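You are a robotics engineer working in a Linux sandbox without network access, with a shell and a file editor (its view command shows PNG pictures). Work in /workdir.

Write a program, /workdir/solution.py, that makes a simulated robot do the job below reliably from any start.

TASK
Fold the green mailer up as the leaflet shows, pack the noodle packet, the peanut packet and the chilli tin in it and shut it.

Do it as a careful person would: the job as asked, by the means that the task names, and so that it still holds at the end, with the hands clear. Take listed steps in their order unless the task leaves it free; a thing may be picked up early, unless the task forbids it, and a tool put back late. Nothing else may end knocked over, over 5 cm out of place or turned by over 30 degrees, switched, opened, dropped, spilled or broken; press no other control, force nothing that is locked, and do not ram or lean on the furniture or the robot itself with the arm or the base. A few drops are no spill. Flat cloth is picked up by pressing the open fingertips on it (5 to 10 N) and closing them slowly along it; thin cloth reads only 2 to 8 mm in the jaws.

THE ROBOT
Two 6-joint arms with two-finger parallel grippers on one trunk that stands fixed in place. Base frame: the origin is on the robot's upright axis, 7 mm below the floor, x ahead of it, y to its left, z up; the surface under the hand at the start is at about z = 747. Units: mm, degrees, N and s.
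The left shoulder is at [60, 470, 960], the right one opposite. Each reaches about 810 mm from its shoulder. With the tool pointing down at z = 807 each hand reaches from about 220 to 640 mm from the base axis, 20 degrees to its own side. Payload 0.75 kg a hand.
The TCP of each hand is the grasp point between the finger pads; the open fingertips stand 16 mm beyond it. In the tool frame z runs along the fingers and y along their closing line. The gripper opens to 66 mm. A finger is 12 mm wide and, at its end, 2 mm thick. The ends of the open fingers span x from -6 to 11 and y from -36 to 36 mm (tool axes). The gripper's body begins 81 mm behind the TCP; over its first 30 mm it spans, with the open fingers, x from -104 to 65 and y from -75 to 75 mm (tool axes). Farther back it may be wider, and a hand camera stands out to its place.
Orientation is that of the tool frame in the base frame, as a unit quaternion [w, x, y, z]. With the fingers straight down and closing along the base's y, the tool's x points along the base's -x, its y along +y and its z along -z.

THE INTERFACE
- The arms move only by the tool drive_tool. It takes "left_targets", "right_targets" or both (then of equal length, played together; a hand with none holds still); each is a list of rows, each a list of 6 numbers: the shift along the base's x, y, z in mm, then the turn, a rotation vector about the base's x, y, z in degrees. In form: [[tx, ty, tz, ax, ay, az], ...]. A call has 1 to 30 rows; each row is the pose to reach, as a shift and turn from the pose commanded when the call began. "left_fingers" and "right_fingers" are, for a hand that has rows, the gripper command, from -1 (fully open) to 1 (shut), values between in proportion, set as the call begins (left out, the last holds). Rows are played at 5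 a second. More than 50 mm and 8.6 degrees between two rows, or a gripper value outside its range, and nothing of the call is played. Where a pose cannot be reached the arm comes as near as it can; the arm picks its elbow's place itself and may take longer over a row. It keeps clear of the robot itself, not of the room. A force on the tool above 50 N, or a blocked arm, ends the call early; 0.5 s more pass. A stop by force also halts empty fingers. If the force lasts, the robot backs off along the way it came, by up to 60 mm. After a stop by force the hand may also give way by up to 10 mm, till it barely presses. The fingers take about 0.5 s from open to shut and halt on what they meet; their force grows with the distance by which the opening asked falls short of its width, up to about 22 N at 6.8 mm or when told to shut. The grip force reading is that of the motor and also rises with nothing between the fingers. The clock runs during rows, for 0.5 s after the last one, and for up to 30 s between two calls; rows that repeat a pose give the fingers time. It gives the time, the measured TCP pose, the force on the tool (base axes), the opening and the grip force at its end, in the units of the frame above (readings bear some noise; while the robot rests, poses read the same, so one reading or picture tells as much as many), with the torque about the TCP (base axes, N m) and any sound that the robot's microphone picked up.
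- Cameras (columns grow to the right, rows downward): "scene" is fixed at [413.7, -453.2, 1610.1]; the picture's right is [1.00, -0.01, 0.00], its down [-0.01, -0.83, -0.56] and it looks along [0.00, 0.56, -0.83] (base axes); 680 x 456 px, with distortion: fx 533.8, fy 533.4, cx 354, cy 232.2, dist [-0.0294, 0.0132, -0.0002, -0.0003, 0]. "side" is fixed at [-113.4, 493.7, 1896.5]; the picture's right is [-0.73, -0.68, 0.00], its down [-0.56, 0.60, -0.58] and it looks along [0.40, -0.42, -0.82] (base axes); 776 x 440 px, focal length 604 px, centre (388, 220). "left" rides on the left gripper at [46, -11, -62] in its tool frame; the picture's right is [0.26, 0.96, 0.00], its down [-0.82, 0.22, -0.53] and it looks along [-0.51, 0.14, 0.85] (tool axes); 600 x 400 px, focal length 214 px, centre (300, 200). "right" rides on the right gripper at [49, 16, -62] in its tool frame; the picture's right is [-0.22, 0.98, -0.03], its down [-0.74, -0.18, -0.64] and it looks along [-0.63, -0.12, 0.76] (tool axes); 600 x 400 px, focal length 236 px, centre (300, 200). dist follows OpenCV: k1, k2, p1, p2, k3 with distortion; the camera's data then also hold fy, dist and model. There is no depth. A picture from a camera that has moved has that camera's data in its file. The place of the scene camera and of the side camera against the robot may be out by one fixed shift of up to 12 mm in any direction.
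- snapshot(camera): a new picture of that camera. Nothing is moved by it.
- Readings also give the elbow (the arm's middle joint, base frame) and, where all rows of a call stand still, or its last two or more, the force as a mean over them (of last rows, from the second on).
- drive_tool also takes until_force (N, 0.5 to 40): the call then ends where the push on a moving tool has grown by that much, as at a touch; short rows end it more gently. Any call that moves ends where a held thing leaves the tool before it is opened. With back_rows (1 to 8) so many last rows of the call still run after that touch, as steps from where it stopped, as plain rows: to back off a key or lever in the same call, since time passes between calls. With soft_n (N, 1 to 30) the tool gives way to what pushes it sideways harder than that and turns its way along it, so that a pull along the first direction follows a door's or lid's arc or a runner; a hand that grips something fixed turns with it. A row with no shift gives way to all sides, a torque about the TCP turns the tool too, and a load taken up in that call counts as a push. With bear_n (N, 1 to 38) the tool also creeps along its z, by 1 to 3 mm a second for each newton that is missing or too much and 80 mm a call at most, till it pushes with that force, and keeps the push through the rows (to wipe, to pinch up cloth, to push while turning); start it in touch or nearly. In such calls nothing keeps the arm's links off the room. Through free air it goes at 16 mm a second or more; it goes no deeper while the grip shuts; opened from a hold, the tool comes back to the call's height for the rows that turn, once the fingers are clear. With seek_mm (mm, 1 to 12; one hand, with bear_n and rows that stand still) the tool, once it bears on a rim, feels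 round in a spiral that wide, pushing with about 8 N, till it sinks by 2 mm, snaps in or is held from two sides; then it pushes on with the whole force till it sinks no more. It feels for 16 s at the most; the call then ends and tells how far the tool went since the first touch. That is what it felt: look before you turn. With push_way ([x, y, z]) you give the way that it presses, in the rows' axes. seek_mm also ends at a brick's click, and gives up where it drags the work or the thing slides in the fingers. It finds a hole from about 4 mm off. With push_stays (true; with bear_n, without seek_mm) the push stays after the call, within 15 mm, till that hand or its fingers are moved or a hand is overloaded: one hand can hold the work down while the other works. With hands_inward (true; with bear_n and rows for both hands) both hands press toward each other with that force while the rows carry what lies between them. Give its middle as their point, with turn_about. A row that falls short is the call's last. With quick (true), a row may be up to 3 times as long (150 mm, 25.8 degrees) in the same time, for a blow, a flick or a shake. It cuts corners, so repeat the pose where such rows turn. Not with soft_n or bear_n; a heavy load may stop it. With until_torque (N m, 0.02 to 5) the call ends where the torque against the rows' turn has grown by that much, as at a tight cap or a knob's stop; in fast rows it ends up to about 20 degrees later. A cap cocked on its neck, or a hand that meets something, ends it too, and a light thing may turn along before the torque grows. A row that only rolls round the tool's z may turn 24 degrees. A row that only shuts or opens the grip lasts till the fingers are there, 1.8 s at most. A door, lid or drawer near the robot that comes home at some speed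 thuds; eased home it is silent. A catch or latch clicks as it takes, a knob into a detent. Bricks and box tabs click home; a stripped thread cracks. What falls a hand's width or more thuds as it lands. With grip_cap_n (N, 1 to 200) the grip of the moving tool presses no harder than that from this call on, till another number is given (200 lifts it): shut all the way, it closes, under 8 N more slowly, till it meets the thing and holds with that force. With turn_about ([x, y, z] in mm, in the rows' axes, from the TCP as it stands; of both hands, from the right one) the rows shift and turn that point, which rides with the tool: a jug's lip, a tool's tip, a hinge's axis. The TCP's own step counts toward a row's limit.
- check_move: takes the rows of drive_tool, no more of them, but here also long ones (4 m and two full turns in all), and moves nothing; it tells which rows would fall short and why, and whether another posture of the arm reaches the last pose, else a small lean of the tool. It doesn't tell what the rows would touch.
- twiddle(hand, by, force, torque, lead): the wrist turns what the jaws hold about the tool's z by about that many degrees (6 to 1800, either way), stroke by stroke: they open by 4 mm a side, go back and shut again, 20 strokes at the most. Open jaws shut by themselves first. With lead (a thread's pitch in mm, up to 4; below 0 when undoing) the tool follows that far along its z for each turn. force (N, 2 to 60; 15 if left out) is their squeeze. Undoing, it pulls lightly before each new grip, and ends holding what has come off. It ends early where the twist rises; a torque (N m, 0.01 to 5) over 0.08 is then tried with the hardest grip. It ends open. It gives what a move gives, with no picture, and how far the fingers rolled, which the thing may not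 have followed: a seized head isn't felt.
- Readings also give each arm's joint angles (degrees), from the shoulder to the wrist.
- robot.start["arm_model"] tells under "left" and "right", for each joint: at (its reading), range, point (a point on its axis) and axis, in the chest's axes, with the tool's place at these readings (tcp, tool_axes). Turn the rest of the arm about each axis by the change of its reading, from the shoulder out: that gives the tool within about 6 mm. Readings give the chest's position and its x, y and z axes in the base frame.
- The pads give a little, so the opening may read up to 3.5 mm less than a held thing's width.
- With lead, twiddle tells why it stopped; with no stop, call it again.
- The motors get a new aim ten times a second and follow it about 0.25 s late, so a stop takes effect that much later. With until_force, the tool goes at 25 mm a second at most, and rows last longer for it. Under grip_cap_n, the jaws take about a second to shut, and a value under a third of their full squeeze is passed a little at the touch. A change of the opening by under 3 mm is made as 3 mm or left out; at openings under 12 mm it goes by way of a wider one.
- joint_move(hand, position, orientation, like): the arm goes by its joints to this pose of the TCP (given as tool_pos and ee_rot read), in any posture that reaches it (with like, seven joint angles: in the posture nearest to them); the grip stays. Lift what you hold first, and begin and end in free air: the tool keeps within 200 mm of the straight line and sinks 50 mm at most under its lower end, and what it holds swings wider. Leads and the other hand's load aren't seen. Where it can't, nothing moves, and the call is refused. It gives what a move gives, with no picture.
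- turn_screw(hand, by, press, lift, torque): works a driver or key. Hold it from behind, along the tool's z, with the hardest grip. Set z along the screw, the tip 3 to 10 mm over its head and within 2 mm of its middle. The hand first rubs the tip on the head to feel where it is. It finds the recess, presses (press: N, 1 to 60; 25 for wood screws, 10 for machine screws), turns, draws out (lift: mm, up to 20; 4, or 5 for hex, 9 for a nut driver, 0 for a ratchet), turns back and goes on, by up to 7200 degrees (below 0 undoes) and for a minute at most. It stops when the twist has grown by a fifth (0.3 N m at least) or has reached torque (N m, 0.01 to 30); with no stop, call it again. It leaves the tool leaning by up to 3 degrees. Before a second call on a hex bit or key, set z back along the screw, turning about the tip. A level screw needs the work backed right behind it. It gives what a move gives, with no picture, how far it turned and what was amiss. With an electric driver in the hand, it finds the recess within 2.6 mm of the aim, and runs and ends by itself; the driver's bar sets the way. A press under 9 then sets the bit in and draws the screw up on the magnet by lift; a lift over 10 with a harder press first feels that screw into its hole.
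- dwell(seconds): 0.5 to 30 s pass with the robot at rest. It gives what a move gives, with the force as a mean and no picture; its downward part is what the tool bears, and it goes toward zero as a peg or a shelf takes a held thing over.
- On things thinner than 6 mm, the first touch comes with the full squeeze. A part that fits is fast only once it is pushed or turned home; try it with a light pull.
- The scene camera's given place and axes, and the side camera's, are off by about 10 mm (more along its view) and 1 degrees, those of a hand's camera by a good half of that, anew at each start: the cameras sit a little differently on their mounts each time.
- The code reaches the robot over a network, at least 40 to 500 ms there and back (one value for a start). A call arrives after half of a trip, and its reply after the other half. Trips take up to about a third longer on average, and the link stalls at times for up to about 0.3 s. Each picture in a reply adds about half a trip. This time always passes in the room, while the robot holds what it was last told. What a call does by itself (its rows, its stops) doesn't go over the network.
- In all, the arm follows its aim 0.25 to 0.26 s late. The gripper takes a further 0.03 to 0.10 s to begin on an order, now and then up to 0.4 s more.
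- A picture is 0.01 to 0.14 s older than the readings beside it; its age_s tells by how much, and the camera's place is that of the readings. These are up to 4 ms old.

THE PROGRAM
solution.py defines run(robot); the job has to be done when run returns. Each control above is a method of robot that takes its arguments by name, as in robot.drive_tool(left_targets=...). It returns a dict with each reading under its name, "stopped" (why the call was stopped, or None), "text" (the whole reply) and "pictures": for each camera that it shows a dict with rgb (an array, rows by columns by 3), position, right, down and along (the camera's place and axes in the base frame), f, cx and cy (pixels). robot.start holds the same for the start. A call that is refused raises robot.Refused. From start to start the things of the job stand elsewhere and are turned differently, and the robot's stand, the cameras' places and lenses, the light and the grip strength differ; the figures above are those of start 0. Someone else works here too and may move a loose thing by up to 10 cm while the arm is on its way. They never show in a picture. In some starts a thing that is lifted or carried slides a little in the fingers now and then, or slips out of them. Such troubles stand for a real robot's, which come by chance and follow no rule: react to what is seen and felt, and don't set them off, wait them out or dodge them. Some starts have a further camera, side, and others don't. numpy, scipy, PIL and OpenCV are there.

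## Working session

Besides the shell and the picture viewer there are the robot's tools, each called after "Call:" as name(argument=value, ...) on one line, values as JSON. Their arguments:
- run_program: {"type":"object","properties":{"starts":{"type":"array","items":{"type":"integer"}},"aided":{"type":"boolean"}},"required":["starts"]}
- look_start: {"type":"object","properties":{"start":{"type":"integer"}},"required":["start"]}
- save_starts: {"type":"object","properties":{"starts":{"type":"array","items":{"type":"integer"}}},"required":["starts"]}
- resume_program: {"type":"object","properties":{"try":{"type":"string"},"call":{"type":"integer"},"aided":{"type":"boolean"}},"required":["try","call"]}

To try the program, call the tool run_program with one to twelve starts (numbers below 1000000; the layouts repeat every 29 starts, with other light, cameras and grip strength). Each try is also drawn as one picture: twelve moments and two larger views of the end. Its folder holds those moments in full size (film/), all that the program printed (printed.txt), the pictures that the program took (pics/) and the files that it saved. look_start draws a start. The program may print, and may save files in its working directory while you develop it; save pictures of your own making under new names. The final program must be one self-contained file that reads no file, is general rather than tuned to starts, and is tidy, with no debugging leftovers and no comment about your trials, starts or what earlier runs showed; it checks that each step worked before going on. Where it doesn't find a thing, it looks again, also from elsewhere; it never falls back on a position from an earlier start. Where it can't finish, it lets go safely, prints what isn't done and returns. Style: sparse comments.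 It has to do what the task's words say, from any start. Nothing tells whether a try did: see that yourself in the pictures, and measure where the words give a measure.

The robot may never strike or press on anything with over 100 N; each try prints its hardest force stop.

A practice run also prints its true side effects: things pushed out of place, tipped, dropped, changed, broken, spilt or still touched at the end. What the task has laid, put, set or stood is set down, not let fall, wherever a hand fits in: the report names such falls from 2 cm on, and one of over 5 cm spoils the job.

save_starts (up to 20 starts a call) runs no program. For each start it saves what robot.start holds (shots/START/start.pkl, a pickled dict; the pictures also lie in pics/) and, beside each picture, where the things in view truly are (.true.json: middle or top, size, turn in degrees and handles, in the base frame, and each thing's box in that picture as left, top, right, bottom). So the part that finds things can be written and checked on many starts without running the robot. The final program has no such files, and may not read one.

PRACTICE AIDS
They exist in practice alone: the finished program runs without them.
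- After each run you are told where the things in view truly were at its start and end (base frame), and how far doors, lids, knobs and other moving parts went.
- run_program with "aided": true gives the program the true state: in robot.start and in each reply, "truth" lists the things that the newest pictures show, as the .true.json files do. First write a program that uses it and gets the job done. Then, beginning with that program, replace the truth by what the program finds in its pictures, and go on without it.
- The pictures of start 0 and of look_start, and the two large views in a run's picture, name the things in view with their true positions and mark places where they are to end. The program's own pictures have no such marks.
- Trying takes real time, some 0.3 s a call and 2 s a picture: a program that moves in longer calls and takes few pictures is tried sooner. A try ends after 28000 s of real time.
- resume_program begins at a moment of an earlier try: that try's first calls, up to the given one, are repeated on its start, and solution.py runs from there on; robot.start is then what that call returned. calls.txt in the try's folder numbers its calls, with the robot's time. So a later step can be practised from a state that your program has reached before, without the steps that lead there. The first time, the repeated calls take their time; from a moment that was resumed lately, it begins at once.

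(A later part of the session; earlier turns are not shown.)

```bash
cd /workdir && cat src/5_cell.py
```

```text
# ---------------------------------------------------------------- looking and getting about

def key_poses(moves):
    """A few poses that stand for the moves, as arrays."""
    kept = moves[0].poses[:1]
    for move in moves:
        for pose in move.poses:
            if norm(pose.p - kept[-1].p) + 2 * norm(logm(pose.R.T @ kept[-1].R)) > (4 if pose is move.poses[-1] else 24):
                kept += between(kept[-1], pose, 60, 16)
    return Pose(np.array([pose.p for pose in kept]), np.array([pose.R for pose in kept]))


class Cell(Body):
    """The robot with what it has seen on the table."""

    def __init__(self, robot):
        super().__init__(robot)
        self.cameras = {name: Camera(self.arms.get(name)) for name in robot.start["pictures"]}
        self.first = {name: View(self.cameras[name], data) for name, data in robot.start["pictures"].items()}
        self.fixed = [name for name in self.cameras if name not in self.arms]
        self.mailer = None
        self.table = None
        self.blocks = {"platform": PLATFORM, "mast": MAST}
        self.sightings = {}
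        self.margin = 45
        self.rng = np.random.default_rng(0)

    def snapshot(self, name):
        return self.robot.snapshot(camera=name)["pictures"][name]

    def view(self, name):
        view = View(self.cameras[name], self.snapshot(name))
        for arm in self.arms.values():
            if arm.side != name:
                view.hide(*arm.balls(arm.q))
        return view

    def gauge(self, side):
        """A function of postures that gives the arm's balls and their gaps to table, other arm, card and things."""
        arm, other, card = self.arms[side], self.arms[OTHER[side]], self.mailer.cloud()
        raised, (others, sizes) = cKDTree(card[card[:, 2] > self.mailer["z"] + 6]), other.balls(other.q)

        def gaps(q, width=None):
            middles, radii = arm.balls(q, width)
            distances = [np.minimum(middles[..., 2] - self.mailer["z"] - CLUTTER, -SPACE.distance(middles)),
                         (cdist(middles.reshape(-1, 3), others) - sizes).min(1).reshape(middles.shape[:-1]),
                         raised.query(middles, distance_upper_bound=120)[0].clip(0, 120) - CARD]
            return middles, np.stack(distances + [b.distance(middles) for b in self.blocks.values()], -1) - radii[:, None]
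        return gaps

    def waypoint(self, arm, ends):
        """A random posture: one of the ends drawn back, or a scattered mix of both."""
        if self.rng.random() < 0.4:
            q = ends[self.rng.integers(2)]
            p, R, _ = arm.tip_at(q)
            away = self.rng.random(3) ** 2 @ [250 * Z, -120 * R[:, 2], 150 * SIGN[arm.side] * Y]
            q = min(arm.postures(p + away, R), key=lambda near: norm(near - q))
        else:
            shares = self.rng.uniform(-0.5, 1.5, 2).clip(0, 1).repeat(3)
            q = ends[0] + shares * (ends[1] - ends[0]) + self.rng.normal(size=6) * self.rng.uniform(3, 35)
        q = q.clip(arm.chain.low + 8, arm.chain.high - 8)
        x, y, z = arm.chain.fk(q)[0]
        return q if 120 < x < 720 and abs(y) < 580 and z < 1200 and q[2] < 160 else self.waypoint(arm, ends)

    def route(self, side, goal, direct=True):
        """Postures that lead to the goal clear of everything; near either end its own gaps are enough."""
        arm, gaps = self.arms[side], self.gauge(side)
        ends = [gaps(q) for q in (arm.q, goal)]

        def advance(a, b):
            q = np.linspace(a, b, int(np.abs(b - a) @ [0.5, 0.5, 0.4, 0.2, 0.2, 0.1]) + 3)
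            middles, gap = gaps(q)
            need = np.min([g - 4 + 0.2 * norm(middles - m)[..., None] for m, g in ends], 0)
            free = (gap >= np.minimum(need, self.margin)).all((1, 2))
            return b if free.all() else q[int(0.7 * free.argmin())]

        def shortened(path):
            if len(path) == 1:
                return []
            k = next(k for k in range(len(path) - 1, 0, -1) if k == 1 or advance(path[0], path[k]) is path[k])
            return [path[k]] + shortened(path[k:])

        if direct and advance(arm.q, goal) is goal:
            return [goal]
        trees, found = ([[arm.q]], [[goal]]), []
        for i in range(600):
            target, paths = self.waypoint(arm, (arm.q, goal)), {}
            for k in (i % 2, 1 - i % 2):
                paths[k] = min(trees[k], key=lambda path: norm(path[-1] - target))
                reached, target = target, advance(paths[k][-1], target)
                if norm(target - paths[k][-1]) > 3:
                    trees[k].append(paths[k] + [target])
            if reached is target:
                path = paths[0] + [target] + paths[1][::-1]
                found.append(shortened(path) if direct else path[1:2] + shortened(path[1:]))
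            if found and i > 40:
                return min(found, key=lambda path: np.sum(norm(np.diff([arm.q] + path, axis=0)) + 40))
        raise Stuck(f"the {side} arm has no free way")

    def travel(self, side, goal, tries=3):
        arm = self.arms[side]
        try:
            stops = self.route(side, goal, tries == 3)
            while stops:
                tips = arm.chain.fk(np.linspace(arm.q_aim, stops[0], 9))[0]
                if norm(tips - np.linspace(tips[0], tips[-1], 9)).max() > 130 or tips[:, 2].min() < tips[::8, 2].min() - 25:
                    stops.insert(0, (arm.q_aim + stops[0]) / 2)
                else:
                    self.swing(side, stops.pop(0))
        except Stuck:
            if tries == 1:
                raise
            self.travel(side, goal, tries - 1)

    def park(self, side):
        q = self.arms[side].postures(np.array([340, 440 * SIGN[side], 960]), ori(0, 0, 0))
        q = q[np.abs(q[:, 3]).argmin()]
        if norm(q - self.arms[side].q) > 5:
            self.travel(side, q)

    def viewpoints(self, side, target, heights, slant, aside=(14, 14), count=900):
        """Free postures in which a hand's camera has the target in the part of its picture beside the fingers."""
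        arm, view = self.arms[side], self.first[side]
        tip = arm.tip_at(view.q)
        at = target + np.c_[self.rng.uniform(-slant, slant, (count, 2)), np.ones(count)] * self.rng.uniform(*heights, (count, 1))
        along = unit(target - at)
        right = unit(np.cross(self.rng.normal(size=(count, 3)), along))
        R = np.stack([right, np.cross(along, right), along], 2) @ rot(X, -self.rng.uniform(*aside, count)) @ view.R.T @ tip.R
        q, room = arm.ease((at + R @ tip.R.T @ (tip.p - view.p))[:, None], R[:, None])
        q = q[(room > 12) & (R[:, 2, 2] < -0.35) & (np.abs(q[..., 0, 0]) < 95), 0]
        middles, gaps = self.gauge(side)(q)
        p, R = arm.chain.fk(q)[:2]
        lens = (p + R @ arm.lens)[:, None]
        behind_arm = np.sum(unit(middles[:, -9:] - lens) * unit(target - lens), 2).max(1) > cos(55)
        return q[(gaps.min((1, 2)) > self.margin) & ~behind_arm]

    def telling_postures(self, side, count):
        """The postures whose pictures of the blank tell most about an arm's joint offsets."""
        arm, view = self.arms[side], self.first[side]
        middle = self.mailer.to_base(touch((50, 20 * SIGN[side], 0), np.eye(3))).p
        postures = self.viewpoints(side, middle, (140, 300), 0.8)
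        p, R, points, axes = arm.chain.fk(postures + arm.offset)
        lens, own = (p + R @ arm.lens)[:, None], np.swapaxes(R, 1, 2)
        blank = np.broadcast_to(self.mailer.twists()[:4], (len(p), 4, 6))
        T = np.concatenate([twist(axes, points), slide(own), twist(own, lens), blank], 1)
        blur = (norm(lens - middle)[..., None] / 220) ** 1.5
        J = np.concatenate([T[..., :3] / 0.003, (T[..., 3:] + np.cross(T[..., :3], lens)) / blur], 2)
        gains, known, chosen = J @ np.swapaxes(J, 1, 2), np.diag(np.r_[view.camera.spread, 9, 9, 9, 2] ** -2.0), []
        for _ in range(min(count, len(p))):
            worth = np.linalg.slogdet(known + gains)[1]
            worth[chosen] = -np.inf
            chosen.append(worth.argmax())
            known = known + gains[chosen[-1]]
        return list(postures[chosen])

    def first_sight(self, views):
        """Finds the blank, the leaflet and the board, and corrects the cameras roughly."""
        fixed = [view for view in views if not view.camera.arm]
        self.mailer = find_blank(fixed, TABLE) or find_blank(views, TABLE) or self.mailer
        if not self.mailer:
            raise Stuck("the mailer is not in sight")
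        frames = self.mailer.frames()
        for view in views:
            def cover(offset):
                view.camera.fix[:6] = offset
                view.place()
                return view.cover(*frames)
            if view.camera.arm:
                cover(climb(cover, view.camera.fix[:6].copy(), [0, 0, 0, 4, 4, 4], 3))
        self.adjust(views, (20, 12, 8, 5, 3, 3))

    def adjust(self, views, reaches):
        spread = np.r_[30, 30, 8, 5, np.zeros(len(STATE) - 4)]
        agree = fit(views, self.mailer, spread, reaches, self.cameras.values())[0]
        wide = [view for view in views if view.p[2] > self.mailer["z"] + 300]
        for name, find in (("leaflet", find_leaflet), ("board", find_board)):
            block = find(wide, self.mailer["z"] - CARD / 2)
            if block:
                self.blocks[name] = block
        return agree

    def calibrate(self):
        """Learns the errors of arms and cameras from pictures of the flat blank."""
        views = list(self.first.values())
        self.first_sight(views)
        self.park("left")
        for _ in range(3):
            for side in ("right", "left"):
                arm, postures = self.arms[side], self.telling_postures(side, 8)
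                while postures:
                    postures.sort(key=lambda q: norm(q - arm.q))
                    self.travel(side, postures.pop(0))
                    views.append(self.view(side))
                self.park(side)
            before = self.mailer.cloud()
            last = self.look()
            if norm(self.mailer.cloud() - before).max() < 4:
                break
            views = last
        if np.median(self.adjust(views + last, (30, 20, 12, 8, 5, 3, 3))) < 60 or not {"leaflet", "board"} <= set(self.blocks):
            raise Stuck("the cameras do not show the table well enough")
        self.seek(GOODS, GOODS)
        self.survey()

    def survey(self):
        """Notes how near the table surely comes, from the board on it and the blank, which may jut over its edge."""
        board, y = self.blocks["board"], np.arange(-900, 901, 30)
        corners = oblong(*2 * board.half[:2]) @ board.R[:2, :2].T + board.middle[:2]
        lying = np.vstack([self.mailer.cloud()[:, :2] + (30, 0), corners - (10, 0)])
        self.table = y, (lying[:, :1] + 0.1 * np.abs(lying[:, 1:] - y)).min(0)
        self.margin = 22

    def overhang(self, points):
        return np.interp(points[..., 1], *self.table) - points[..., 0]

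    def step_back(self, side):
        """Takes a hand to where it sees the mailer well and hides little of it."""
        arm, middle = self.arms[side], self.mailer.state[:3] + 50 * Z
        postures = self.viewpoints(side, middle, (220, 320), 1.1)
        balls, cost = arm.balls(postures)[0] - middle, norm(postures - arm.q)
        for name in self.fixed:
            cost += 2 * (220 - norm(np.cross(balls, unit(self.first[name].p - middle))).min(1)).clip(0)
        self.travel(side, postures[cost.argmin()]) if len(postures) else self.park(side)

    def look(self, *creases):
        """Finds the mailer again, and measures the named creases and the walls that still spring."""
        high = [side for side, arm in self.arms.items() if arm.pose().p[2] > self.mailer["z"] + 150]
        views = [self.view(name) for name in self.fixed + high]
        seen, share, doubt = locate(views, self.mailer, creases)
        if doubt > 1 or share < 0.75:
            views += [self.view(side) for side in SIGN if side not in high]
            seen, share, _ = locate(views, self.mailer, creases)
        for enough in (0.72, 0.62, 0.55):
            if share < enough:
                seen, share = max((seen, share), locate(views, self.mailer, creases, self.rng)[:2], key=lambda k: k[1])
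        if share < 0.5:
            raise Stuck("the mailer does not look as it should")
        self.mailer.state[:] = seen.state
        return views

    def spot(self, view, good, middle, reach, least):
        """Looks for a good on table, board and the mailer's floor; where it was before, half the likeness will do."""
        grid = np.insert(level_grid(middle[:2] - reach, middle[:2] + reach, 2), 2, self.mailer["z"] - CARD / 2, 2)
        grid[..., 2] += THICK + BOARD * (self.blocks["board"].distance(grid) < 0) + CARD * self.mailer.holds(grid)
        block, score = find_good(view, good, grid, 2)
        before = self.sightings.get(good.name)
        if score > (least / 2 if before and norm(before.middle - block.middle) < 6 else least):
            self.blocks[good.name] = self.sightings[good.name] = block

    def seek(self, needed, goods):
        """Looks for the goods with the left hand's camera, from above the board and on toward the mailer."""
        for good in goods:
            self.blocks.pop(good.name, None)
        board = self.blocks["board"]
        ends = board.half[:2].max() * board.R[:, board.half[:2].argmax()] / 2
        targets = [board.middle + k for k in (0, ends, -ends, (self.mailer.state[:3] - board.middle) / 2)]
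        targets = [self.sightings.get(goods[0].name, board).middle, *targets, self.mailer.state[:3]]
        for (slant, least), target in product(((0.45, 0.8), (0.9, 0.6), (0.45, 0.36)), targets):
            postures = self.viewpoints("left", target, (210, 290), slant, (0, 18))[:25]
            if len(postures):
                self.travel("left", postures[norm(postures - self.arms["left"].q).argmin()])
                view = self.view("left")
                for good in goods:
                    self.spot(view, good, target, 280, least if good in needed and good.name not in self.blocks else 0.8)
            if all(good.name in self.blocks for good in needed):
                return
        raise Stuck(f"the {next(good.name for good in needed if good.name not in self.blocks)} is not in sight")
```

```bash
cd /workdir && cat src/3_sight.py
```

```text
# ---------------------------------------------------------------- sight

def sample(image, px):
    px = np.atleast_3d(px.T).T.astype(np.float32) if px.ndim < 3 else px.astype(np.float32)
    out = cv2.remap(image, px[..., 0], px[..., 1], cv2.INTER_LINEAR, borderMode=cv2.BORDER_CONSTANT)
    return out[0] if len(out) == 1 else out


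def climb(score, x, steps, halvings):
    """Raises a score by steps along each coordinate."""
    best = score(x)
    moves = np.diag(steps)[np.flatnonzero(steps)].astype(float)
    for _ in range(halvings):
        before = -np.inf
        while best > before:
            before = best
            for move in np.vstack([moves, -moves]):
                tried = score(x + move)
                if tried > best:
                    best, x = tried, x + move
        moves /= 2
    return x


def breed(cost, x, spread, rng):
    """Lowers a cost, which takes many points at once, by scattering ever closer round the best ones."""
    best, costs = x[None], cost(x[None])
    for count, share in ((300, 1), (200, 0.4), (150, 0.16), (100, 0.06)):
        new = rng.choice(best, count) + rng.normal(size=(count, len(x))) * spread * share
        best, costs = np.vstack([best, new]), np.r_[costs, cost(new)]
        best, costs = best[np.argsort(costs)[:6]], np.sort(costs)[:6]
    return best[0]


class Camera:
    """A camera's corrections: the joint offsets of its arm, and the shift and turn on its mount."""

    def __init__(self, arm=None):
        self.arm = arm
        self.fix = np.zeros(12)
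        self.cast = np.zeros(2)
        self.spread = np.array([2, 2, 2, 4, 2, 4, 6, 6, 6, 0.7, 0.7, 0.7] if arm else [1] * 6 + [10, 10, 20, 1, 1, 1])
        self.jitter = np.repeat([0.5, 0.1] if arm else [0.3, 0.02], 3)
        if arm:
            arm.offset = self.fix[:6]


class View:
    """A picture, with a map that is 1 on green, -1 on other lit things and near 0 on the dark robot."""

    def __init__(self, camera, data):
        self.camera = camera
        self.q = camera.arm and camera.arm.q
        axes = np.transpose([data["right"], data["down"], data["along"]])
        self.given = np.array(data["position"], float), Rotation.from_matrix(axes).as_matrix()
        self.f = np.array([data["f"], data.get("fy", data["f"])], float)
        self.centre = np.array([data["cx"], data["cy"]], float) - 0.5
        self.dist = data.get("dist")
        self.rgb = cv2.GaussianBlur(np.asarray(data["rgb"], np.float32), (0, 0), 0.7)
        self.size = np.array(self.rgb.shape[1::-1])
        self.light = self.rgb.max(2) / np.float32(max(140, np.percentile(self.rgb[::3, ::3].min(2), 90)))
        logs = np.log(self.rgb + 6)
        chroma = logs[..., [1]] - logs[..., [0, 2]]
        grey = (self.light > 0.65) & (self.rgb.max(2) < 250) & (np.abs(chroma - [-0.08, 0.08]).max(2) < 0.22)
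        if grey.mean() > 0.03:
            camera.cast = np.median(chroma[grey][::7], 0)
        self.chroma = (chroma - camera.cast).astype(np.float32)
        green = np.clip(np.minimum(self.chroma[..., 0], 3 * self.chroma[..., 1]) / 0.12 - 1.5, -1, 1)
        self.lit = np.clip((self.light - 0.42) / 0.15, 0, 1)
        self.green = np.where(green > 0, green, green * self.lit)
        self.place()

    def place(self):
        """Applies the camera's corrections, and notes how each of them moves it."""
        (p, R), arm, fix = self.given, self.camera.arm, self.camera.fix
        joints = np.zeros((6, 6))
        if arm:
            p0, R0 = arm.chain.fk(self.q)[:2]
            p1, R1, points, axes = arm.chain.fk(self.q + arm.offset)
            p, R, joints = p1 + R1 @ R0.T @ (p - p0), R1 @ R0.T @ R, twist(axes, points)
        self.p, self.R = p + R @ fix[6:9], R @ expm(fix[9:])
        self.twists = np.vstack([joints, slide(R.T), twist(R.T, self.p)])

    def project(self, points):
        local = (points - self.p) @ self.R
        xy = local[..., :2] / np.maximum(local[..., 2:], 5.0)
        if self.dist is not None:
            k1, k2, p1, p2, k3 = self.dist
            r2 = np.minimum(np.sum(xy * xy, -1, keepdims=True), 2.0)
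            xy = xy * (1 + r2 * (k1 + r2 * (k2 + r2 * k3)) + 2 * xy.clip(-2, 2) @ [[p2], [p1]]) + r2 * [p2, p1]
        return np.clip(xy * self.f + self.centre, -4000, 4000)

    def hide(self, middles, radii):
        """Discounts what is not green where balls of the robot cover the picture."""
        depth = (middles - self.p) @ self.R[:, 2]
        for px, size in zip(self.project(middles[depth > 60]), (radii * self.f[0] / depth)[depth > 60]):
            cv2.circle(self.lit, px.astype(int).tolist(), int(size), 0, -1)
        self.green = np.where(self.green > 0, self.green, self.green * (self.lit > 0))

    def mask(self, R, t):
        px = np.round(8 * self.project(turned(R[EDGE_PANEL], EDGE_POINT) + t[EDGE_PANEL])).astype(np.int32)
        mask = np.zeros(self.green.shape, np.uint8)
        for outline in np.split(px, np.flatnonzero(np.diff(EDGE_PANEL)) + 1):
            cv2.fillPoly(mask, [outline], 1, shift=3)
        return mask

    def cover(self, R, t):
        """The green less the other area, in square cm, that the panels cover."""
        mask = self.mask(R, t)
        return cv2.mean(self.green, mask)[0] * cv2.countNonZero(mask) * ((self.p[2] - t[0, 2]) / self.f[0] / 8) ** 2

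    def agreement(self, R, t):
        """How many edge samples of the silhouette lie where green ends, and how many clearly do not."""
        _, points, px, normal = self.outline(R, t)
        if len(px) < 2:
            return 0, 0
        gap = normal * np.maximum(2.5, 4 * self.f[0] / norm(points - self.p))[:, None]
        inside, outside = sample(self.green, px - gap), sample(self.green, px + gap)
        return np.sum((inside > 0.5) & (outside < -0.5)), np.sum((inside < -0.5) | (outside > 0.5))

    def outline(self, R, t):
        """The edge samples on the mailer's silhouette: their panels, places, pixels and outward normals."""
        R_, t_ = R[EDGE_PANEL], t[EDGE_PANEL]
        points = turned(R_, EDGE_POINT) + t_
        px = self.project(points)
        along, out, up = (self.project(points + turned(R_, way)) - px for way in (EDGE_ALONG, EDGE_OUT, Z))
        normal = unit(along[:, ::-1] * [1, -1])
        normal *= np.sign(np.sum(normal * out, 1, keepdims=True))
        points = points + R_[:, :, 2] * np.sign(np.sum(normal * up, 1, keepdims=True)) * CARD / 2
        px, depth, mask = self.project(points), (points - self.p) @ self.R[:, 2:], self.mask(R, t)
        seen = (depth[:, 0] > 25) & (px > 5).all(1) & (px < self.size - 6).all(1)
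        for gap in (2.0, np.maximum(4.5, 5 * self.f[0] / np.maximum(depth, 25))):
            seen &= sample(mask, px + normal * gap) == 0
        return EDGE_PANEL[seen], points[seen], px[seen], normal[seen]

    def edges(self, R, t, reach):
        """Where green ends near the silhouette: the panels, the offsets, and the offsets' change with a twist."""
        panels, points, px, normal = self.outline(R, t)
        if len(px) < 2:
            return panels[:0], np.zeros(0), np.zeros((0, 6))
        s = np.arange(-reach - 4, reach + 4.1, 0.5)
        line = px[:, None] + normal[:, None] * s[:, None]
        green, shade = sample(self.green, line), sample(self.rgb, line) @ [0.5, 0.2, 0.3]
        step, rise = (np.roll(shade, -k, 1) - np.roll(shade, k, 1) for k in (1, 6))
        good = (np.roll(green, 6, 1) > 0) & (np.roll(green, -6, 1) < -0.3) & (rise > 0.12 * shade)
        good &= (step >= np.roll(step, 1, 1)) & (step > np.roll(step, -1, 1)) & (step > 0.15 * rise)
        good[:, :8] = good[:, -8:] = False
        i = np.flatnonzero(good.any(1))
        k = np.where(good, np.abs(s), np.inf)[i].argmin(1)
        a, b, c = (step[i, k + j] for j in (-1, 0, 1))
        slope = np.sum((self.project(points[i, None] + np.eye(3)) - px[i, None]) * normal[i, None], 2)
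        return panels[i], s[k] + 0.25 * (a - c) / (a - 2 * b + c), np.c_[np.cross(points[i], slope), slope]


def fit(views, mailer, spread, reaches, cameras=()):
    """Moves the mailer, and the given cameras, onto the edges in the views.

    Returns how many edges agree in each view, and the doubt left in the mailer's state.
    """
    n = len(STATE)
    prior = np.diag(1 / (np.concatenate([spread] + [camera.spread for camera in cameras]) ** 2 + 1e-6))
    moved = np.concatenate([np.zeros(n)] + [camera.fix for camera in cameras])
    for reach in reaches:
        frames, twists, rows = mailer.frames(), mailer.twists(), []
        for view in views:
            view.place()
            panels, offsets, slopes = view.edges(*frames, reach)
            own = -slopes @ view.twists.T
            J = np.hstack([slopes @ twists.T * MOVED_BY[panels]] + [own * (c is view.camera) for c in cameras])
            rows.append((J, own[:, 6:] * view.camera.jitter, offsets, offsets.copy()))
        scale = max(0.5, reach / 5)
        for _ in range(4):
            H, g, shakes = prior.copy(), -prior @ moved, []
            for J, shake, offsets, rest in rows:
                w = 1 / (scale ** 2 + rest ** 2) / 4
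                shakes.append(np.linalg.solve(shake.T * w @ shake + np.eye(6), shake.T * w))
                steady = (J - shake @ (shakes[-1] @ J)).T * w
                H, g = H + steady @ J, g + steady @ offsets
            step = np.linalg.solve(H, g)
            for (J, shake, offsets, rest), solver in zip(rows, shakes):
                rest[:] = offsets - J @ step
                rest -= shake @ (solver @ rest)
        moved += step
        mailer.state += step[:n]
        for camera, part in zip(cameras, step[n:].reshape(-1, 12)):
            camera.fix += part
    for view in views:
        view.place()
    return np.array([np.sum(np.abs(row[3]) < 1.2) for row in rows]), np.sqrt(np.diag(np.linalg.inv(H)))


def locate(views, mailer, creases, rng=None):
    """The mailer as the views show it, the share of its outline that agrees, and the doubt in its place.

    The named creases may have any angle. With a random generator the search reaches far.
    """
    named = [STATE.index(name) for name in creases]
    springy = ["lid"] if mailer["right top"] > 10 else [k for k in ("front", "back") if mailer[k] > 10 > mailer["left top"]]
    walls = [STATE.index(name) for name in springy]
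    steps, price = np.zeros((2, len(STATE)))
    steps[STATE.index("lid")] = mailer["back"] > 10
    for keys, step, cost in (([0, 1], 48, 0.06), (3, 16, 0.2), (walls, 12, 0.5), (named, 24, 0.04)):
        steps[keys], price[keys] = step, cost

    def score(state):
        frames = Mailer(state).frames()
        return sum(view.cover(*frames) for view in views) - np.abs(state - mailer.state) @ price

    state = mailer.state
    if rng:
        state = breed(lambda states: [-score(s) for s in states], state, Mailer([70, 70, 0, 15]).state, rng)
    state = climb(score, climb(score, state, Mailer(steps[:4]).state, 4), steps, 4)
    for k in named:
        other = max((np.r_[state[:k], angle, state[k + 1:]] for angle in range(-75, 121, 15)), key=score)
        if score(other) > score(state) + 3:
            state = climb(score, other, steps, 4)
    seen = Mailer(state)
    if score(state) < score(np.r_[mailer.state[:4], state[4:]]) + 5 * len(views):
        seen.state[:4] = mailer.state[:4]
    spread = np.r_[5, 5, 0.3, 3, np.where((np.abs(state) < 3) & (steps == 0), 0.7, 2.5)[4:]]
    spread[walls + named] = 8
    doubt = fit(views, seen, spread, (8, 5, 3, 3))[1]
    good, bad = np.sum([view.agreement(*seen.frames()) for view in views], 0)
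    seen.state = np.where(steps > 0, seen.state, mailer.state)
    return seen, good / (good + bad + 10), np.max(doubt[[0, 1, 3]] / [1, 1, 0.6])


def level_grid(low, high, cell):
    return np.stack(np.meshgrid(*(np.arange(a, b, cell) for a, b in zip(low, high))), -1)


def stamp(parts, yaw, cell):
    """A picture of (weight, outline) parts, turned about its middle."""
    half = int(max(norm(outline).max() for _, outline in parts) / cell) + 3
    image = np.zeros((2 * half + 1, 2 * half + 1), np.float32)
    for weight, outline in parts:
        corners = outline @ rot(Z, yaw)[:2, :2].T / cell + half
        cv2.fillPoly(image, [np.round(8 * corners).astype(np.int32)], weight, shift=3)
    return image


def match(layers, shapes, yaws, low, high, cell):
    """Finds where level shapes (height, weight, outline) best cover the (view, map) layers: x, y, yaw and score."""
    grid = level_grid(low, high, cell)
    maps = {z: np.mean([sample(layer, view.project(np.insert(grid, 2, z, 2))) for view, layer in layers], 0)
            for z in {shape[0] for shape in shapes}}
    best = (0, 0, 0, -np.inf)
    for yaw in yaws:
        kernels = {z: stamp([shape[1:] for shape in shapes if shape[0] == z], yaw, cell) for z in maps}
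        score = sum(cv2.filter2D(maps[z], -1, kernels[z], borderType=cv2.BORDER_CONSTANT) for z in maps)
        score /= sum(kernel.clip(0).sum() for kernel in kernels.values())
        if score.max() > best[3]:
            best = (*grid.reshape(-1, 2)[score.argmax()], yaw, score.max())
    return best


def oblong(length, width):
    return np.array([(1, 1), (-1, 1), (-1, -1), (1, -1)]) * [length / 2, width / 2]


def find_blank(views, z):
    shapes = [(z, 1, panel.outline[:, :2]) for panel in PANELS.values()]
    x, y, yaw, score = match([(v, v.green) for v in views], shapes, range(-180, 180, 6), (0, -700), (1000, 700), 8.0)
    return Mailer([x, y, z, yaw]) if score > 0.3 else None


def find_leaflet(views, z):
    """Finds the stand by its dark green drawings, given as bars (up its face, to the left, width, weight)."""
    bars = [(up, *bar) for up in (26, 48, 68) for bar in ((-60, 280, -1.5), (-122, 104, 1), (5, 90, 1))]
    bars += [(68, 135, 70, 1), (215, 135, 95, 1), (2, -60, 260, -0.7), (92, -60, 260, -0.7)]
    shapes = [(z + up * cos(LEAFLET_LEAN), weight, oblong(10, width) + (up * sin(LEAFLET_LEAN), left))
              for up, left, width, weight in bars]
    layers = [(view, view.green.clip(0)) for view in views]
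    x, y, yaw, score = match(layers, shapes, range(-30, 31, 2), (300, -700), (1100, 500), 5.0)
    R = rot(Z, yaw) @ rot(Y, LEAFLET_LEAN)
    return Block([x, y, z] + R @ [60, 0, 150], R, np.array([60, 205, 155])) if score * len(views) > 0.5 else None


def wood(view):
    warm = np.minimum(-view.chroma[..., 0] / 0.05, (view.chroma[..., 1] - view.chroma[..., 0]) / 0.14)
    return np.clip(warm - 1.2, -0.5, 1) * view.lit


def find_board(views, z):
    layers, size = [(view, wood(view)) for view in views], np.array([300, 140])
    shapes = [(z + BOARD, -1, oblong(*size + 40)), (z + BOARD, 1, oblong(*size))]
    *at, yaw, score = match(layers, shapes, range(-90, 90, 4), (0, -700), (1000, 700), 6.0)
    region = yaw + np.arange(-3, 4, 1.5), np.subtract(at, 220), np.add(at, 220), 3.0
    fits = {size: match(layers, [(z + BOARD, 1, oblong(*size))], *region) for size in product(range(280, 330, 12), (132, 140, 148))}
    size = max(fits, key=lambda size: fits[size][3] * np.prod(size))
    return Block(np.r_[fits[size][:2], z], rot(Z, fits[size][2]), np.r_[size, 2 * BOARD] / 2) if score > 0.25 else None


Good = namedtuple("Good", "name outline yaws tint")
PEANUTS = Good("peanut packet", oblong(66, 44), range(0, 180, 4), lambda r, b: np.minimum(b - 0.35, b + r) / 0.3)
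TIN = Good("chilli tin", 24 * rot(Z, np.arange(0, 360, 10))[:, :2, 0], [0], lambda r, b: (-r - 0.35 * b - 0.25) / 0.1)
NOODLES = Good("noodle packet", oblong(96, 42), range(0, 180, 3), lambda r, b: (0.2 - np.hypot(0.7 * r, b)) / 0.08)


def contours(image):
    """Edges as complex numbers, whose angle is twice that of their normal."""
    down, right = np.gradient(np.atleast_3d(cv2.GaussianBlur(image, (0, 0), 0.6)), axis=(0, 1))
    return np.sum((right + 1j * down) ** 2, 2)


def find_good(view, good, tops, cell):
    """Finds a good by its outline, colour and print among a grid of places for its top; also gives the score."""
    px = view.project(tops)
    edges, lit = contours(sample(np.log(view.rgb + 20), px)), sample(view.lit * (view.green < 0), px)
    edges *= cv2.erode(lit, np.ones((3, 3))) / (np.abs(edges) + 0.001)
    face = (good.tint(*sample(view.chroma, px).T).T.clip(-1, 1) + 1) * lit * (0.3 + 0.3 * np.abs(edges))
    best = (None, -np.inf)
    for yaw, outline in product(good.yaws, good.outline * np.reshape([0.94, 1, 1.06], (3, 1, 1))):
        shape = stamp([(1, outline)], yaw, cell)
        rim = contours(shape).conj()
        score = fftconvolve(edges, rim / np.abs(rim).sum(), "same").real * (0.5 + cv2.filter2D(face, -1, shape / shape.sum()))
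        if score.max() > best[1]:
            top = tops.reshape(-1, 3)[score.argmax()]
            best = Block(top - THICK / 2 * Z, rot(Z, yaw), np.r_[outline.max(0) + cell / 2, THICK / 2]), score.max()
    return best
```

```bash
cd /workdir && cat src/4_moves.py
```

```text
# ---------------------------------------------------------------- hand movements, in the mailer's frame

# Poses, the jaws' opening and force limit, the longest step, the opening below which the card has slipped off,
# and how far the hand may end from its aim.
Move = namedtuple("Move", "poses width cap step least slack", defaults=(None, None, 30, 0, 25))


def crease_moment(angle, rest=0):
    """What a wall resists with; near flat, its ears bear on the side panels too."""
    return 5.07 * np.clip(angle - rest, 0, 0.38 * angle + 9) + 19 * max(0, angle - 140)


def press_down(u, v, R, width):
    return [Move([touch((u, v, 5.5 + up), R) for up in (25, 12, 3, 3, 0)], width)]


def press_rim():
    return [Move([touch((28, 88.5 + up, 69 + up), ori(-90, 72, 0)) for up in (40, 15, 4, 0, 0)], 0)]


def pinch_wall(side):
    s = SIGN[side]
    R = rot(V, -44) @ ori(-90 * s, 0, 90 * s)
    return [Move([touch((-35, 100 * s, 105), R), touch((-35, 90 * s, 85), R), touch((2, 90 * s, 45), R)], 30),
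            Move([touch((2, 90 * s, 45), R)] * 4, 0)]


def pinch_lid(side, angle, wing):
    def jaws(v, inward):
        R = rot(V, 90 - angle)
        return touch(HALF_U * U + R @ [-inward, SIGN[side] * v, 105], R @ ori(-90 * SIGN[side], 72, 0))
    return [Move([jaws(v, k * sin(wing)) for v, k in ((165, 30), (165, 30), (110, 30), (70, 0))], 44 + 40 * sin(wing)),
            Move([jaws(70, 0)] * 5, 0, 12, least=0.8)]


def pinch_wing(angle):
    def jaws(d, angle=angle + 3):
        return touch((187, -82 - d * cos(angle), d * sin(angle)), ori(90, 54, -90))
    return [Move([jaws(85), jaws(85), jaws(45), jaws(26, 36)], 22, step=12), Move([jaws(26, 36)] * 5, 0, least=0.8)]


def release(side, grip):
    out = grip.p - 62 * grip.R[:, 2]
    return Move([touch(p, grip.R) for p in (grip.p, grip.p, out + 8 * Z, out + 25 * Z + 30 * SIGN[side] * V)], 28)


def free_edge(name, u, v, roll):
    """Poses with the outer fingertip against the cut edge of a panel, by the panel's angle."""
    _, pivot, way, _ = PANELS[name]

    def edge(angle, inward=0, down=0, out=2, up=0, tilt=7):
        point = pivot + rot(np.cross(way, Z), angle) @ ((u, v, 0) - pivot) + out * way + up * Z
        return touch(point, ori(atan2(-way[1], -way[0]), tilt, roll), 33 * np.sign(roll), -inward * way - down * Z)
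    return edge


def prise(edge, force, lift, width, least):
    """Sets a fingertip on the table, closes it softly against the edge and lifts that by friction."""
    loosen = [Move([edge(0, 3, down) for down in (3, 2, 1, 1, 3, 6, 13, 22, 22, 22, 22, 22, 13, 5, 3, 2, 1)]
                   + [edge(angle, 3) for angle in (0, 1, 2, 3, 3)], 22, 2),
              Move([edge(3, out=4)] * 3 + [edge(0, 0, down, 4) for down in (0, 1, 3)], 66)]
    return [
        Move([edge(0, out=4, up=up) for up in (40, 15, 8, 2.5)] + [edge(0, 0, down, 4) for down in (1, 3)], 66),
        *(loosen if force < 6 else []),
        Move([edge(0, 3, down) for down in (3, 2, 1, 1, 3, 6, 6)], 22, 2, least=30),
        Move([edge(0, force, down) for down in (4, 3, 2, 1)] + [edge(a, force) for a in (0, 1, 2, 4)] + lift,
             width, force - 1, least=least)]


def fork(angle, r, v, rest=None, force=(0, 0, 0), up=0):
    """The lower finger lies under the lid or the back wall, r from the wall's crease."""
    wall = rot(-V, angle)
    point = HALF_U * U + wall @ [r, v, up - np.interp(angle, (0, 8, 85, 150), (0.3, 8, 4, 7))]
    R = ori(*(np.interp(angle, (10, 85, 115, 135, 155), k)
              for k in ((82, 95, 97, 98, 99), (60, 68, 68, 62, 48), (-90, -15, 12, 17, 20))))
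    if rest is not None:
        force = wall[:, 2] * crease_moment(angle, rest) / r
    return touch(point, R, -33, force)


def prise_wing(force):
    edge = free_edge("right wing", 183, -136.1, -90)
    lift = [edge(a, np.interp(a, (15, 33), (force, force - 3)), up=min(0.6 * a, 12)) for a in (*range(6, 34, 3), 33, 33, 33)]
    return prise(edge, force, lift, 33, 0) + [Move([edge(28, up=6), edge(20, out=12, up=10), edge(20, out=12, up=50)], 66)]


def fork_lid(now, top):
    """Swings lid and back wall up; while they lie flat, the way under them leads through the prised-up wing."""
    def on_arc(angle, rest):
        return fork(angle, *(np.interp(angle, (0, 90, 135), k) for k in ((90, 80, 57), (-76, -68, -54))), rest)

    if now < 8:
        entry = [Move([fork(0, 100, -175, up=25), fork(0, 100, -150, up=10)], 66, step=12),
                 Move([fork(0, 97, -120, up=7), fork(0, 90, -76, up=5)], step=5)]
    else:
        entry = [Move([fork(now - 4, 86, -170, up=max(0, 20 - now)), fork(now - 4, 86, -73, up=max(0, 15 - now))], 66, step=20)]
    rest = 0.6 * (top - 16)
    return entry + [
        Move([on_arc(a, now) for a in [*np.arange(now + 6, top - 14, 6.5), *np.repeat((top - 12, top - 5, top), (3, 3, 14))]]),
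        Move([on_arc(a, rest) for a in np.linspace(top - 8, rest - 5, 9)] + [fork(rest - 5, 82, -170)])]


def raise_front(now, force, top=152):
    edge = free_edge("front", -119.4, 30, 90)

    def rim(angle):
        R = ori(0, np.interp(angle, (36, 60, 78), (17.4, 19, 16)), 90)
        depth = np.interp(angle, (36, 50, 60, 70), (0, 1, 6, 13))
        return touch(rot(V, angle) @ [-WALL, 30, -1.6] - HALF_U * U + depth * R[:, 2], R, 31, 5 * U)

    def face(angle, share=1.0, up=0, r=45):
        wall, R = rot(V, angle), ori(0, np.interp(angle, (75, 140), (16, 24)), 90)
        return touch(wall @ [-r, 30, -2] - HALF_U * U + up * Z, R, 17, wall[:, 2] * share * crease_moment(angle) / r)

    lift = [edge(a, force, tilt=7 + 0.4 * max(0, a - 10)) for a in (6, 8, 10, 12, 15, 18, 21, 24, 28, 32, 36)]
    if now < 20:
        now, entry = 66, prise(edge, force, lift, 22, 26) + [Move([rim(a) for a in np.linspace(40, 64, 6)], slack=7.5)]
    else:
        entry = [Move([face(now - 16, 0, up, np.interp(now, (20, 70), (72, 45))) for up in (50, 50, 0)], 34)]
    return entry + [
        Move([face(a) for a in [*np.arange(now + 8, top - 3, 6.5)] + [top] * 24], 34),
        Move([face(a, a / 80 - 1) for a in np.linspace(top - 6, 80, 9)] + [face(76, 0), face(76, 0, 50)])]


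def fold_ear(side, end, wall, now, top=124):
    """Sweeps an ear inward; `end` is 1 at the back wall and -1 at the front wall."""
    s = SIGN[side]

    def ear(angle):
        inward, lean = 38 * sin(angle) - 5 * cos(angle), min(wall, 77) + np.interp(angle, (20, 110), (0, 6))
        azimuth, roll = (np.interp(angle, (30, 100), k) for k in (((92, 68), (-8, 0)) if end > 0 else ((94, 90), (8, 12))))
        return touch((end * (HALF_U + 14 * cos(lean) - inward * sin(lean)), s * (90 + 38 * cos(angle) + 5 * sin(angle)),
                      max(9, 14 * sin(lean) + inward * cos(lean))), ori(-s * azimuth, 47, s * roll))

    def beside(pose):
        return touch((pose.p[0], 165 * s, pose.p[2] + 10), pose.R)

    now = min(now, -24 if end > 0 else -30)
    first = ear(now - 15)
    behind = touch(first.p + 14 * end * U, first.R)
    near = beside(behind) if end > 0 else touch(behind.p + 70 * Z, first.R)
    return [Move([near, behind, first], 0, step=22),
            Move([ear(a) for a in [*np.arange(now, top, 10)] + [top] * 12]),
            Move([ear(a) for a in range(top - 15, 40, -15)] + [beside(ear(45))])]


def nip_ear(side, end, wall, _):
    """Pinches an ear flat against its wall, so that it comes to rest square, and sets that wall upright."""
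    def jaws(v, inward, angle=np.clip(wall, 72, 88)):
        R = rot(V, (90 - angle) * end)
        return touch(end * HALF_U * U + R @ [-end * inward, SIGN[side] * v, 45], R @ ori(-90 * SIGN[side], 72, 0))
    return [Move([jaws(150, 6), jaws(74, 6)], 40, step=15),
            Move([jaws(74, k) for k in (5, 4, 3, 2, 2, 2, 2, 2)] + [jaws(74, 2, 90)] * 4, 0, 14, least=2.5),
            Move([jaws(74, 5, 86), jaws(74, 9, 84), jaws(150, 9, 84)], 48)]


def pinch_ear(back):
    """Pinches the end of the right back ear and pulls it down, which draws its wall almost upright."""
    def jaws(z):
        return touch((9, -90, z), side_hand("right", -2, 28))

    high = jaws(5 + np.clip((85 - back) / 1.1, 0, 10))
    return [Move([jaws(85), jaws(25), high], 36), Move([high] * 6 + [jaws(5)] * 2, 0, least=0.8)]


def side_hand(side, tilt, lean):
    return rot(V, -lean) @ ori(-90 * SIGN[side], tilt, 90 * SIGN[side])


def tip_up(side, grip):
    """Poses in which a hand that pinches its side of the mailer tips the other side off the table."""
    edge = SIGN[side] * HALF_V * V
    return [touch(edge + R @ (grip.p - edge), R @ grip.R, 0, -14 * Z) for R in rot(-SIGN[side] * U, np.linspace(0, 21, 7))]


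def inner_wall(outer, bend, r, out):
    """(v, z) of a point outside the inner wall, which is bent by `bend` against the outer one."""
    return sum(length * np.array([cos(a), sin(a)]) for length, a in (
        (HALF_V, 0), (WALL, outer), (6.9, outer + bend / 2), (r, outer + bend), (out, outer + bend - 90)))


def roll_over(side, bends, lean, r=42, down=0):
    """One finger backs the outer wall while the other leads the inner wall round."""
    poses = []
    for bend in bends + bends[-1:] * 2:
        v, z = inner_wall(90, bend, r, 1.6)
        width, tilt = min(66, np.hypot(94.9 - v, z + r - WALL)), min(52, atan2(z + r - WALL, 94.9 - v))
        poses.append(touch((0, SIGN[side] * v, z), side_hand(side, tilt, lean), -SIGN[side] * width / 2, -down * Z))
    return Move(poses, width, step=12)


def behind_side(side, width, *stages):
    return Move([touch(np.r_[0, inner_wall(outer, bend, r, 2.5) * [SIGN[side], 1]], side_hand(side, tilt, 15),
                       -SIGN[side] * width / 2) for outer, bend, r, tilt in stages], width, step=15)


def under_side(side):
    return [behind_side(side, 0, (35, 0, 125, 35), (14, 0, 90, 48)), behind_side(side, 0, (18, 0, 48, 50))]


def raise_side(side):
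    return [behind_side(side, 30, (28, 8, 42, 50), (55, 14, 42, 52)),
            behind_side(side, 66, (65, 16, 42, 52), (80, 20, 42, 52), (90, 25, 42, 52)), roll_over(side, [45, 65, 80], 15)]


def raise_bent_side(side):
    last = roll_over(side, [65, 80], 15)
    p, R, _ = last.poses[0]
    return [Move([touch(p + (0, SIGN[side] * v, z), R) for v, z in ((85, 30), (85, 30), (60, 0))], 66, step=15), last]


def astride(side, down=0, tilt=-2, z=27):
    return touch((-3, 90.5 * SIGN[side], z), side_hand(side, tilt, 24), 0, -down * Z)


def finish_roll(side):
    return [roll_over(side, [100], 20), roll_over(side, [115], 26),
            *[roll_over(side, [bend], 27, 41, 2) for bend in (135, 150, 163)]]


def squeeze_side(side):
    """Pinches the rolled wall with a rocking motion that lifts its foot over the floor."""
    return [Move([astride(side, 0, -7, 20)] * 2, 23), Move([astride(side, 0, tilt, 20) for tilt in (-7, -7, -7, -5, -3, 0, 0, 0)], 0)]


def seat_tabs(side, grip=None, down=10):
    """Rocks the pinching fingers out and in again, so that the inner one draws the tabs down."""
    return [Move([astride(side, down, tilt, 20) for tilt in tilts], 0, cap)
            for tilts, cap in (((0, 0, 0, 4, 8, 8), grip), ((8, 8, 4, 0, -4, -7, -7, -7), None))]


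def press_top(side):
    over = astride(side, z=86)
    return [Move([astride(side)] * 3 + [over], 26), Move([over] * 3, 0),
            Move([astride(side, z=70)] + [astride(side, down, z=66) for down in (0, 4, 8, 12, 16, 16, 16, 8, 0)] + [over], step=8),
            Move([over] * 3, 26)]


def regrip(side):
    return [Move([astride(side)] * 3, 26, step=15), Move([astride(side)] * 4, 0)]


def poised(grasp):
    """Where a hand waits before a grasp, with the thing in its camera's sight."""
    return grasp.p + turned(grasp.R, [22, 0, -80])


def pick_up(grasp, width):
    first, near, above = (touch(p, grasp.R) for p in (poised(grasp), grasp.p + 22 * Z, grasp.p + 75 * Z))
    return [Move([first, near], width + 14), Move([grasp], step=6),
            Move([grasp] * 8, 0, 5, least=width - 14), Move([above], step=15, least=width - 14)]


def set_down(place, width=44):
    above = touch(np.r_[place.p[:2] - 25 * place.R[:2, 2], 118], place.R)
    return [Move([above], least=20), Move([above, place], step=10, least=20), Move([place] * 3, width + 10), Move([above], step=20)]


def flatten_wing():
    """Bends the prised-up wing back, out of the way of the side wall."""
    def jaws(angle, d=25):
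        return touch((HALF_U + 6 - d * sin(angle), -82 - d * cos(angle), 129), ori(90 - angle, 75, 0))
    return [Move([jaws(5, 95), jaws(5, 95), jaws(5)], 60, step=20), Move([jaws(5)] * 4, 0, least=0.8),
            Move([jaws(a) for a in (-20, -32, -32, -32, -8)]), Move([jaws(-8), jaws(-8), jaws(-8, 95)], 44)]


def nip_wing(side, lid):
    """Sweeps a wing inward, which draws the lid forward a little, and pinches it flat against the lid."""
    s = SIGN[side]

    def jaws(v, inward, z=129, azimuth=0, force=(0, 0, 0)):
        return touch((HALF_U + 2.2 - inward, s * v, z), ori(-s * (90 + azimuth), 75, 0), 0, force)

    def wing(angle, share=1):
        inward = 39 * sin(angle) - 5 * cos(angle) + np.interp(angle, (0, 30, 60, 100), (0, 15, 13, 2)) + 50 * sin(lid)
        force = share * crease_moment(max(angle, 0)) / 70 * np.array([-cos(angle), -s * sin(angle), 0])
        return jaws(82 + 39 * cos(angle) + 5 * sin(angle), inward, 114, np.interp(angle, (0, 50), (12, 0)), force)

    return [Move([jaws(165, -25, 122, 12)] * 2 + [wing(a) for a in (-25, *range(-10, 121, 10), 125, 125, 125)], 0, step=15),
            Move([wing(100, 0.3), wing(70, 0), jaws(130, 34), jaws(130, 10)], step=15),
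            Move([jaws(130, 10)] * 2 + [jaws(55, 10)], 40, step=12),
            Move([jaws(55, k) for k in (8, 6, 4, 2, 2, 2, 2, 2, 2, 2)], 0),
            Move([jaws(55, 6), jaws(55, 12), jaws(140, 12)], 44)]


def on_tuck(lid, tuck, point):
    """A point given from the tuck's crease (outward, left, toward its end), and the tuck's axes."""
    R = rot(-V, lid + tuck)
    return [HALF_U, 0, WALL] + rot(-V, lid) @ Z * LID + R @ point, R


def fold_tuck(lid, now, top=116):
    """Pinches the tuck from the side, sets the lid upright by it and bends it forward."""
    def jaws(angle, v=-52, d=40, lid=None):
        point, R = on_tuck(min(4, angle / 10) - 1 if lid is None else lid, angle, [0, v, d])
        return touch(point, R @ ori(90, 72, -180))

    rest, upright = 0.61 * (top - 15), [*np.arange(lid, -8 - 0.55 * lid, -6), -10] if lid > 8 else []
    return [Move([jaws(now, -130, 45, lid), jaws(now, lid=lid)], 40),
            Move([jaws(now, lid=k) for k in (lid, lid, lid, lid, *upright)], 0, least=0.8),
            Move([jaws(a) for a in [*np.arange(now, top, 7)] + [top] * 4 + [*np.arange(top - 7, rest, -7)]]),
            Move([jaws(rest), jaws(rest), jaws(rest, -150, 60)], 30)]


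def shut_lid(lid, tuck):
    """The front finger holds the tuck bent in while the rear one swings the lid down."""
    def front(lid, angle, gap=0, width=58):
        return touch(on_tuck(lid, angle, [1.6 + gap, 0, 40])[0], rot(V, 16) @ ori(90, 18, 0), width / 2)

    def rear(lid, tilt=None, down=0):
        R = rot(-V, lid - 28 if tilt is None else tilt) @ ori(90, np.interp(lid, (12, 50), (18, 0)), 0)
        return touch([HALF_U, 0, WALL] + rot(-V, lid) @ [1.6, 0, 75], R, -21, -down * Z)

    return [Move([front(lid, tuck, 35), front(lid, tuck, 15)], 58, slack=9),
            Move([front(*k) for k in ((lid, tuck), (5 + lid / 2, 76), (10, 92), (12, 105), (12, 114))], step=10, slack=13),
            Move([front(12, 115, width=42)] * 3, 42),
            Move([rear(a) for a in (20, 30, 40, 50, 58, 68)], step=10),
            Move([rear(70, 25), rear(76, 10), rear(84, 0)], step=8),
            *press_lid()[1:]]


def press_lid():
    def above(up, down=0):
        return touch((-18, 0, WALL + CARD / 2 + up), ori(90, 0, 0), -21, -down * Z)
    return [Move([above(110), above(10)], 42, step=10), Move([above(0, down) for down in (0, 4, 8, 12, 12, 12)], step=6)]


class Hold(namedtuple("Hold", "side moves force")):
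    """The hand that holds the mailer, the moves that take it there, and how hard it presses down."""

    def task(self, mailer):
        return self.side, self.moves(mailer)


HOLD_BASE = Hold("left", lambda m: press_down(-19, 70, ori(-77, 50, 0), 60), 27)
HOLD_WING = Hold("left", lambda m: press_down(160, 105, ori(-55, 56, 0), 36), 27)
HOLD_WING_ROOT = Hold("left", lambda m: press_down(124, 100, ori(-62, 56, 0), 60), 27)
HOLD_FLAT_EAR = Hold("left", lambda m: press_down(81, 104, ori(-62, 54, 0), 60), 27)
HOLD_ASIDE = Hold("left", lambda m: press_down(-20, 146, ori(-86, 40, 0), 62), 27)
HOLD_OUTER = Hold("left", lambda m: press_down(18, 114, ori(-86, 40, 0), 40), 27)
HOLD_EAR = Hold("right", lambda m: pinch_ear(m.rise()), 22)
HOLD_LEFT = Hold("left", lambda m: pinch_wall("left"), 17)
HOLD_RIGHT = Hold("right", lambda m: pinch_wall("right"), 17)
HOLD_RIM = Hold("left", lambda m: press_rim(), 12)

# The tin and the peanuts go side by side on the floor, and the noodles across both.
GOODS = [TIN, PEANUTS, NOODLES]
BERTHS = {TIN.name: touch((5, -38, 15), rot(U, -14) @ ori(0, 24, 180)), PEANUTS.name: touch((6, 27, 12), ori(0, 24, 180)),
          NOODLES.name: touch((4, -4, 33), rot(V, -16) @ ori(-90, 16, 0))}


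class Fold(namedtuple("Fold", "name side moves hold expected enough spares", defaults=((),))):
    """A crease, the hand and moves that fold it, the other hand's hold, and the angles it should and must keep."""

    def tasks(self, mailer):
        return [(self.side, self.moves(mailer)), self.hold.task(mailer)]


def prising_force(mailer):
    return (5, 8, 8)[mailer.misses % 3]


# The nearer the hold lies to the line of the prising push, the less the blank turns away from it.
PRISE = Fold("right wing", "right", lambda m: prise_wing(prising_force(m)), HOLD_WING, 28, 15,
             spares=(HOLD_WING_ROOT, HOLD_FLAT_EAR, HOLD_BASE))
WALLS = [Fold("back", "right", lambda m: fork_lid(m["back"], 90), HOLD_BASE, 44, 34),
         Fold("back", "right", lambda m: fork_lid(m["back"], 155), HOLD_ASIDE, 80, 70),
         Fold("front", "right", lambda m: raise_front(m["front"], prising_force(m)), HOLD_OUTER, 86, 79)]
EARS = [Fold(f"{side} {wall} ear", side, lambda m, f=moves, s=side, w=wall, e=end: f(s, e, m[w], m[f"{s} {w} ear"]), hold, *angles)
        for side, hold in (("right", HOLD_OUTER), ("left", HOLD_EAR))
        for moves, *angles in ((fold_ear, 66, 45), (nip_ear, 90, 78)) for wall, end in (("back", 1), ("front", -1))]
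FLAT_WING = Fold("right wing", "right", lambda m: flatten_wing(), HOLD_LEFT, -8, 6)
FLAPS = [Fold("left wing", "left", lambda m: nip_wing("left", m["lid"]), HOLD_RIGHT, 90, 65),
         Fold("tuck", "right", lambda m: fold_tuck(m["lid"], m["tuck"]), HOLD_LEFT, 59, 40),
         Fold("right wing", "right", lambda m: nip_wing("right", m["lid"]), HOLD_LEFT, 90, 65)]
```

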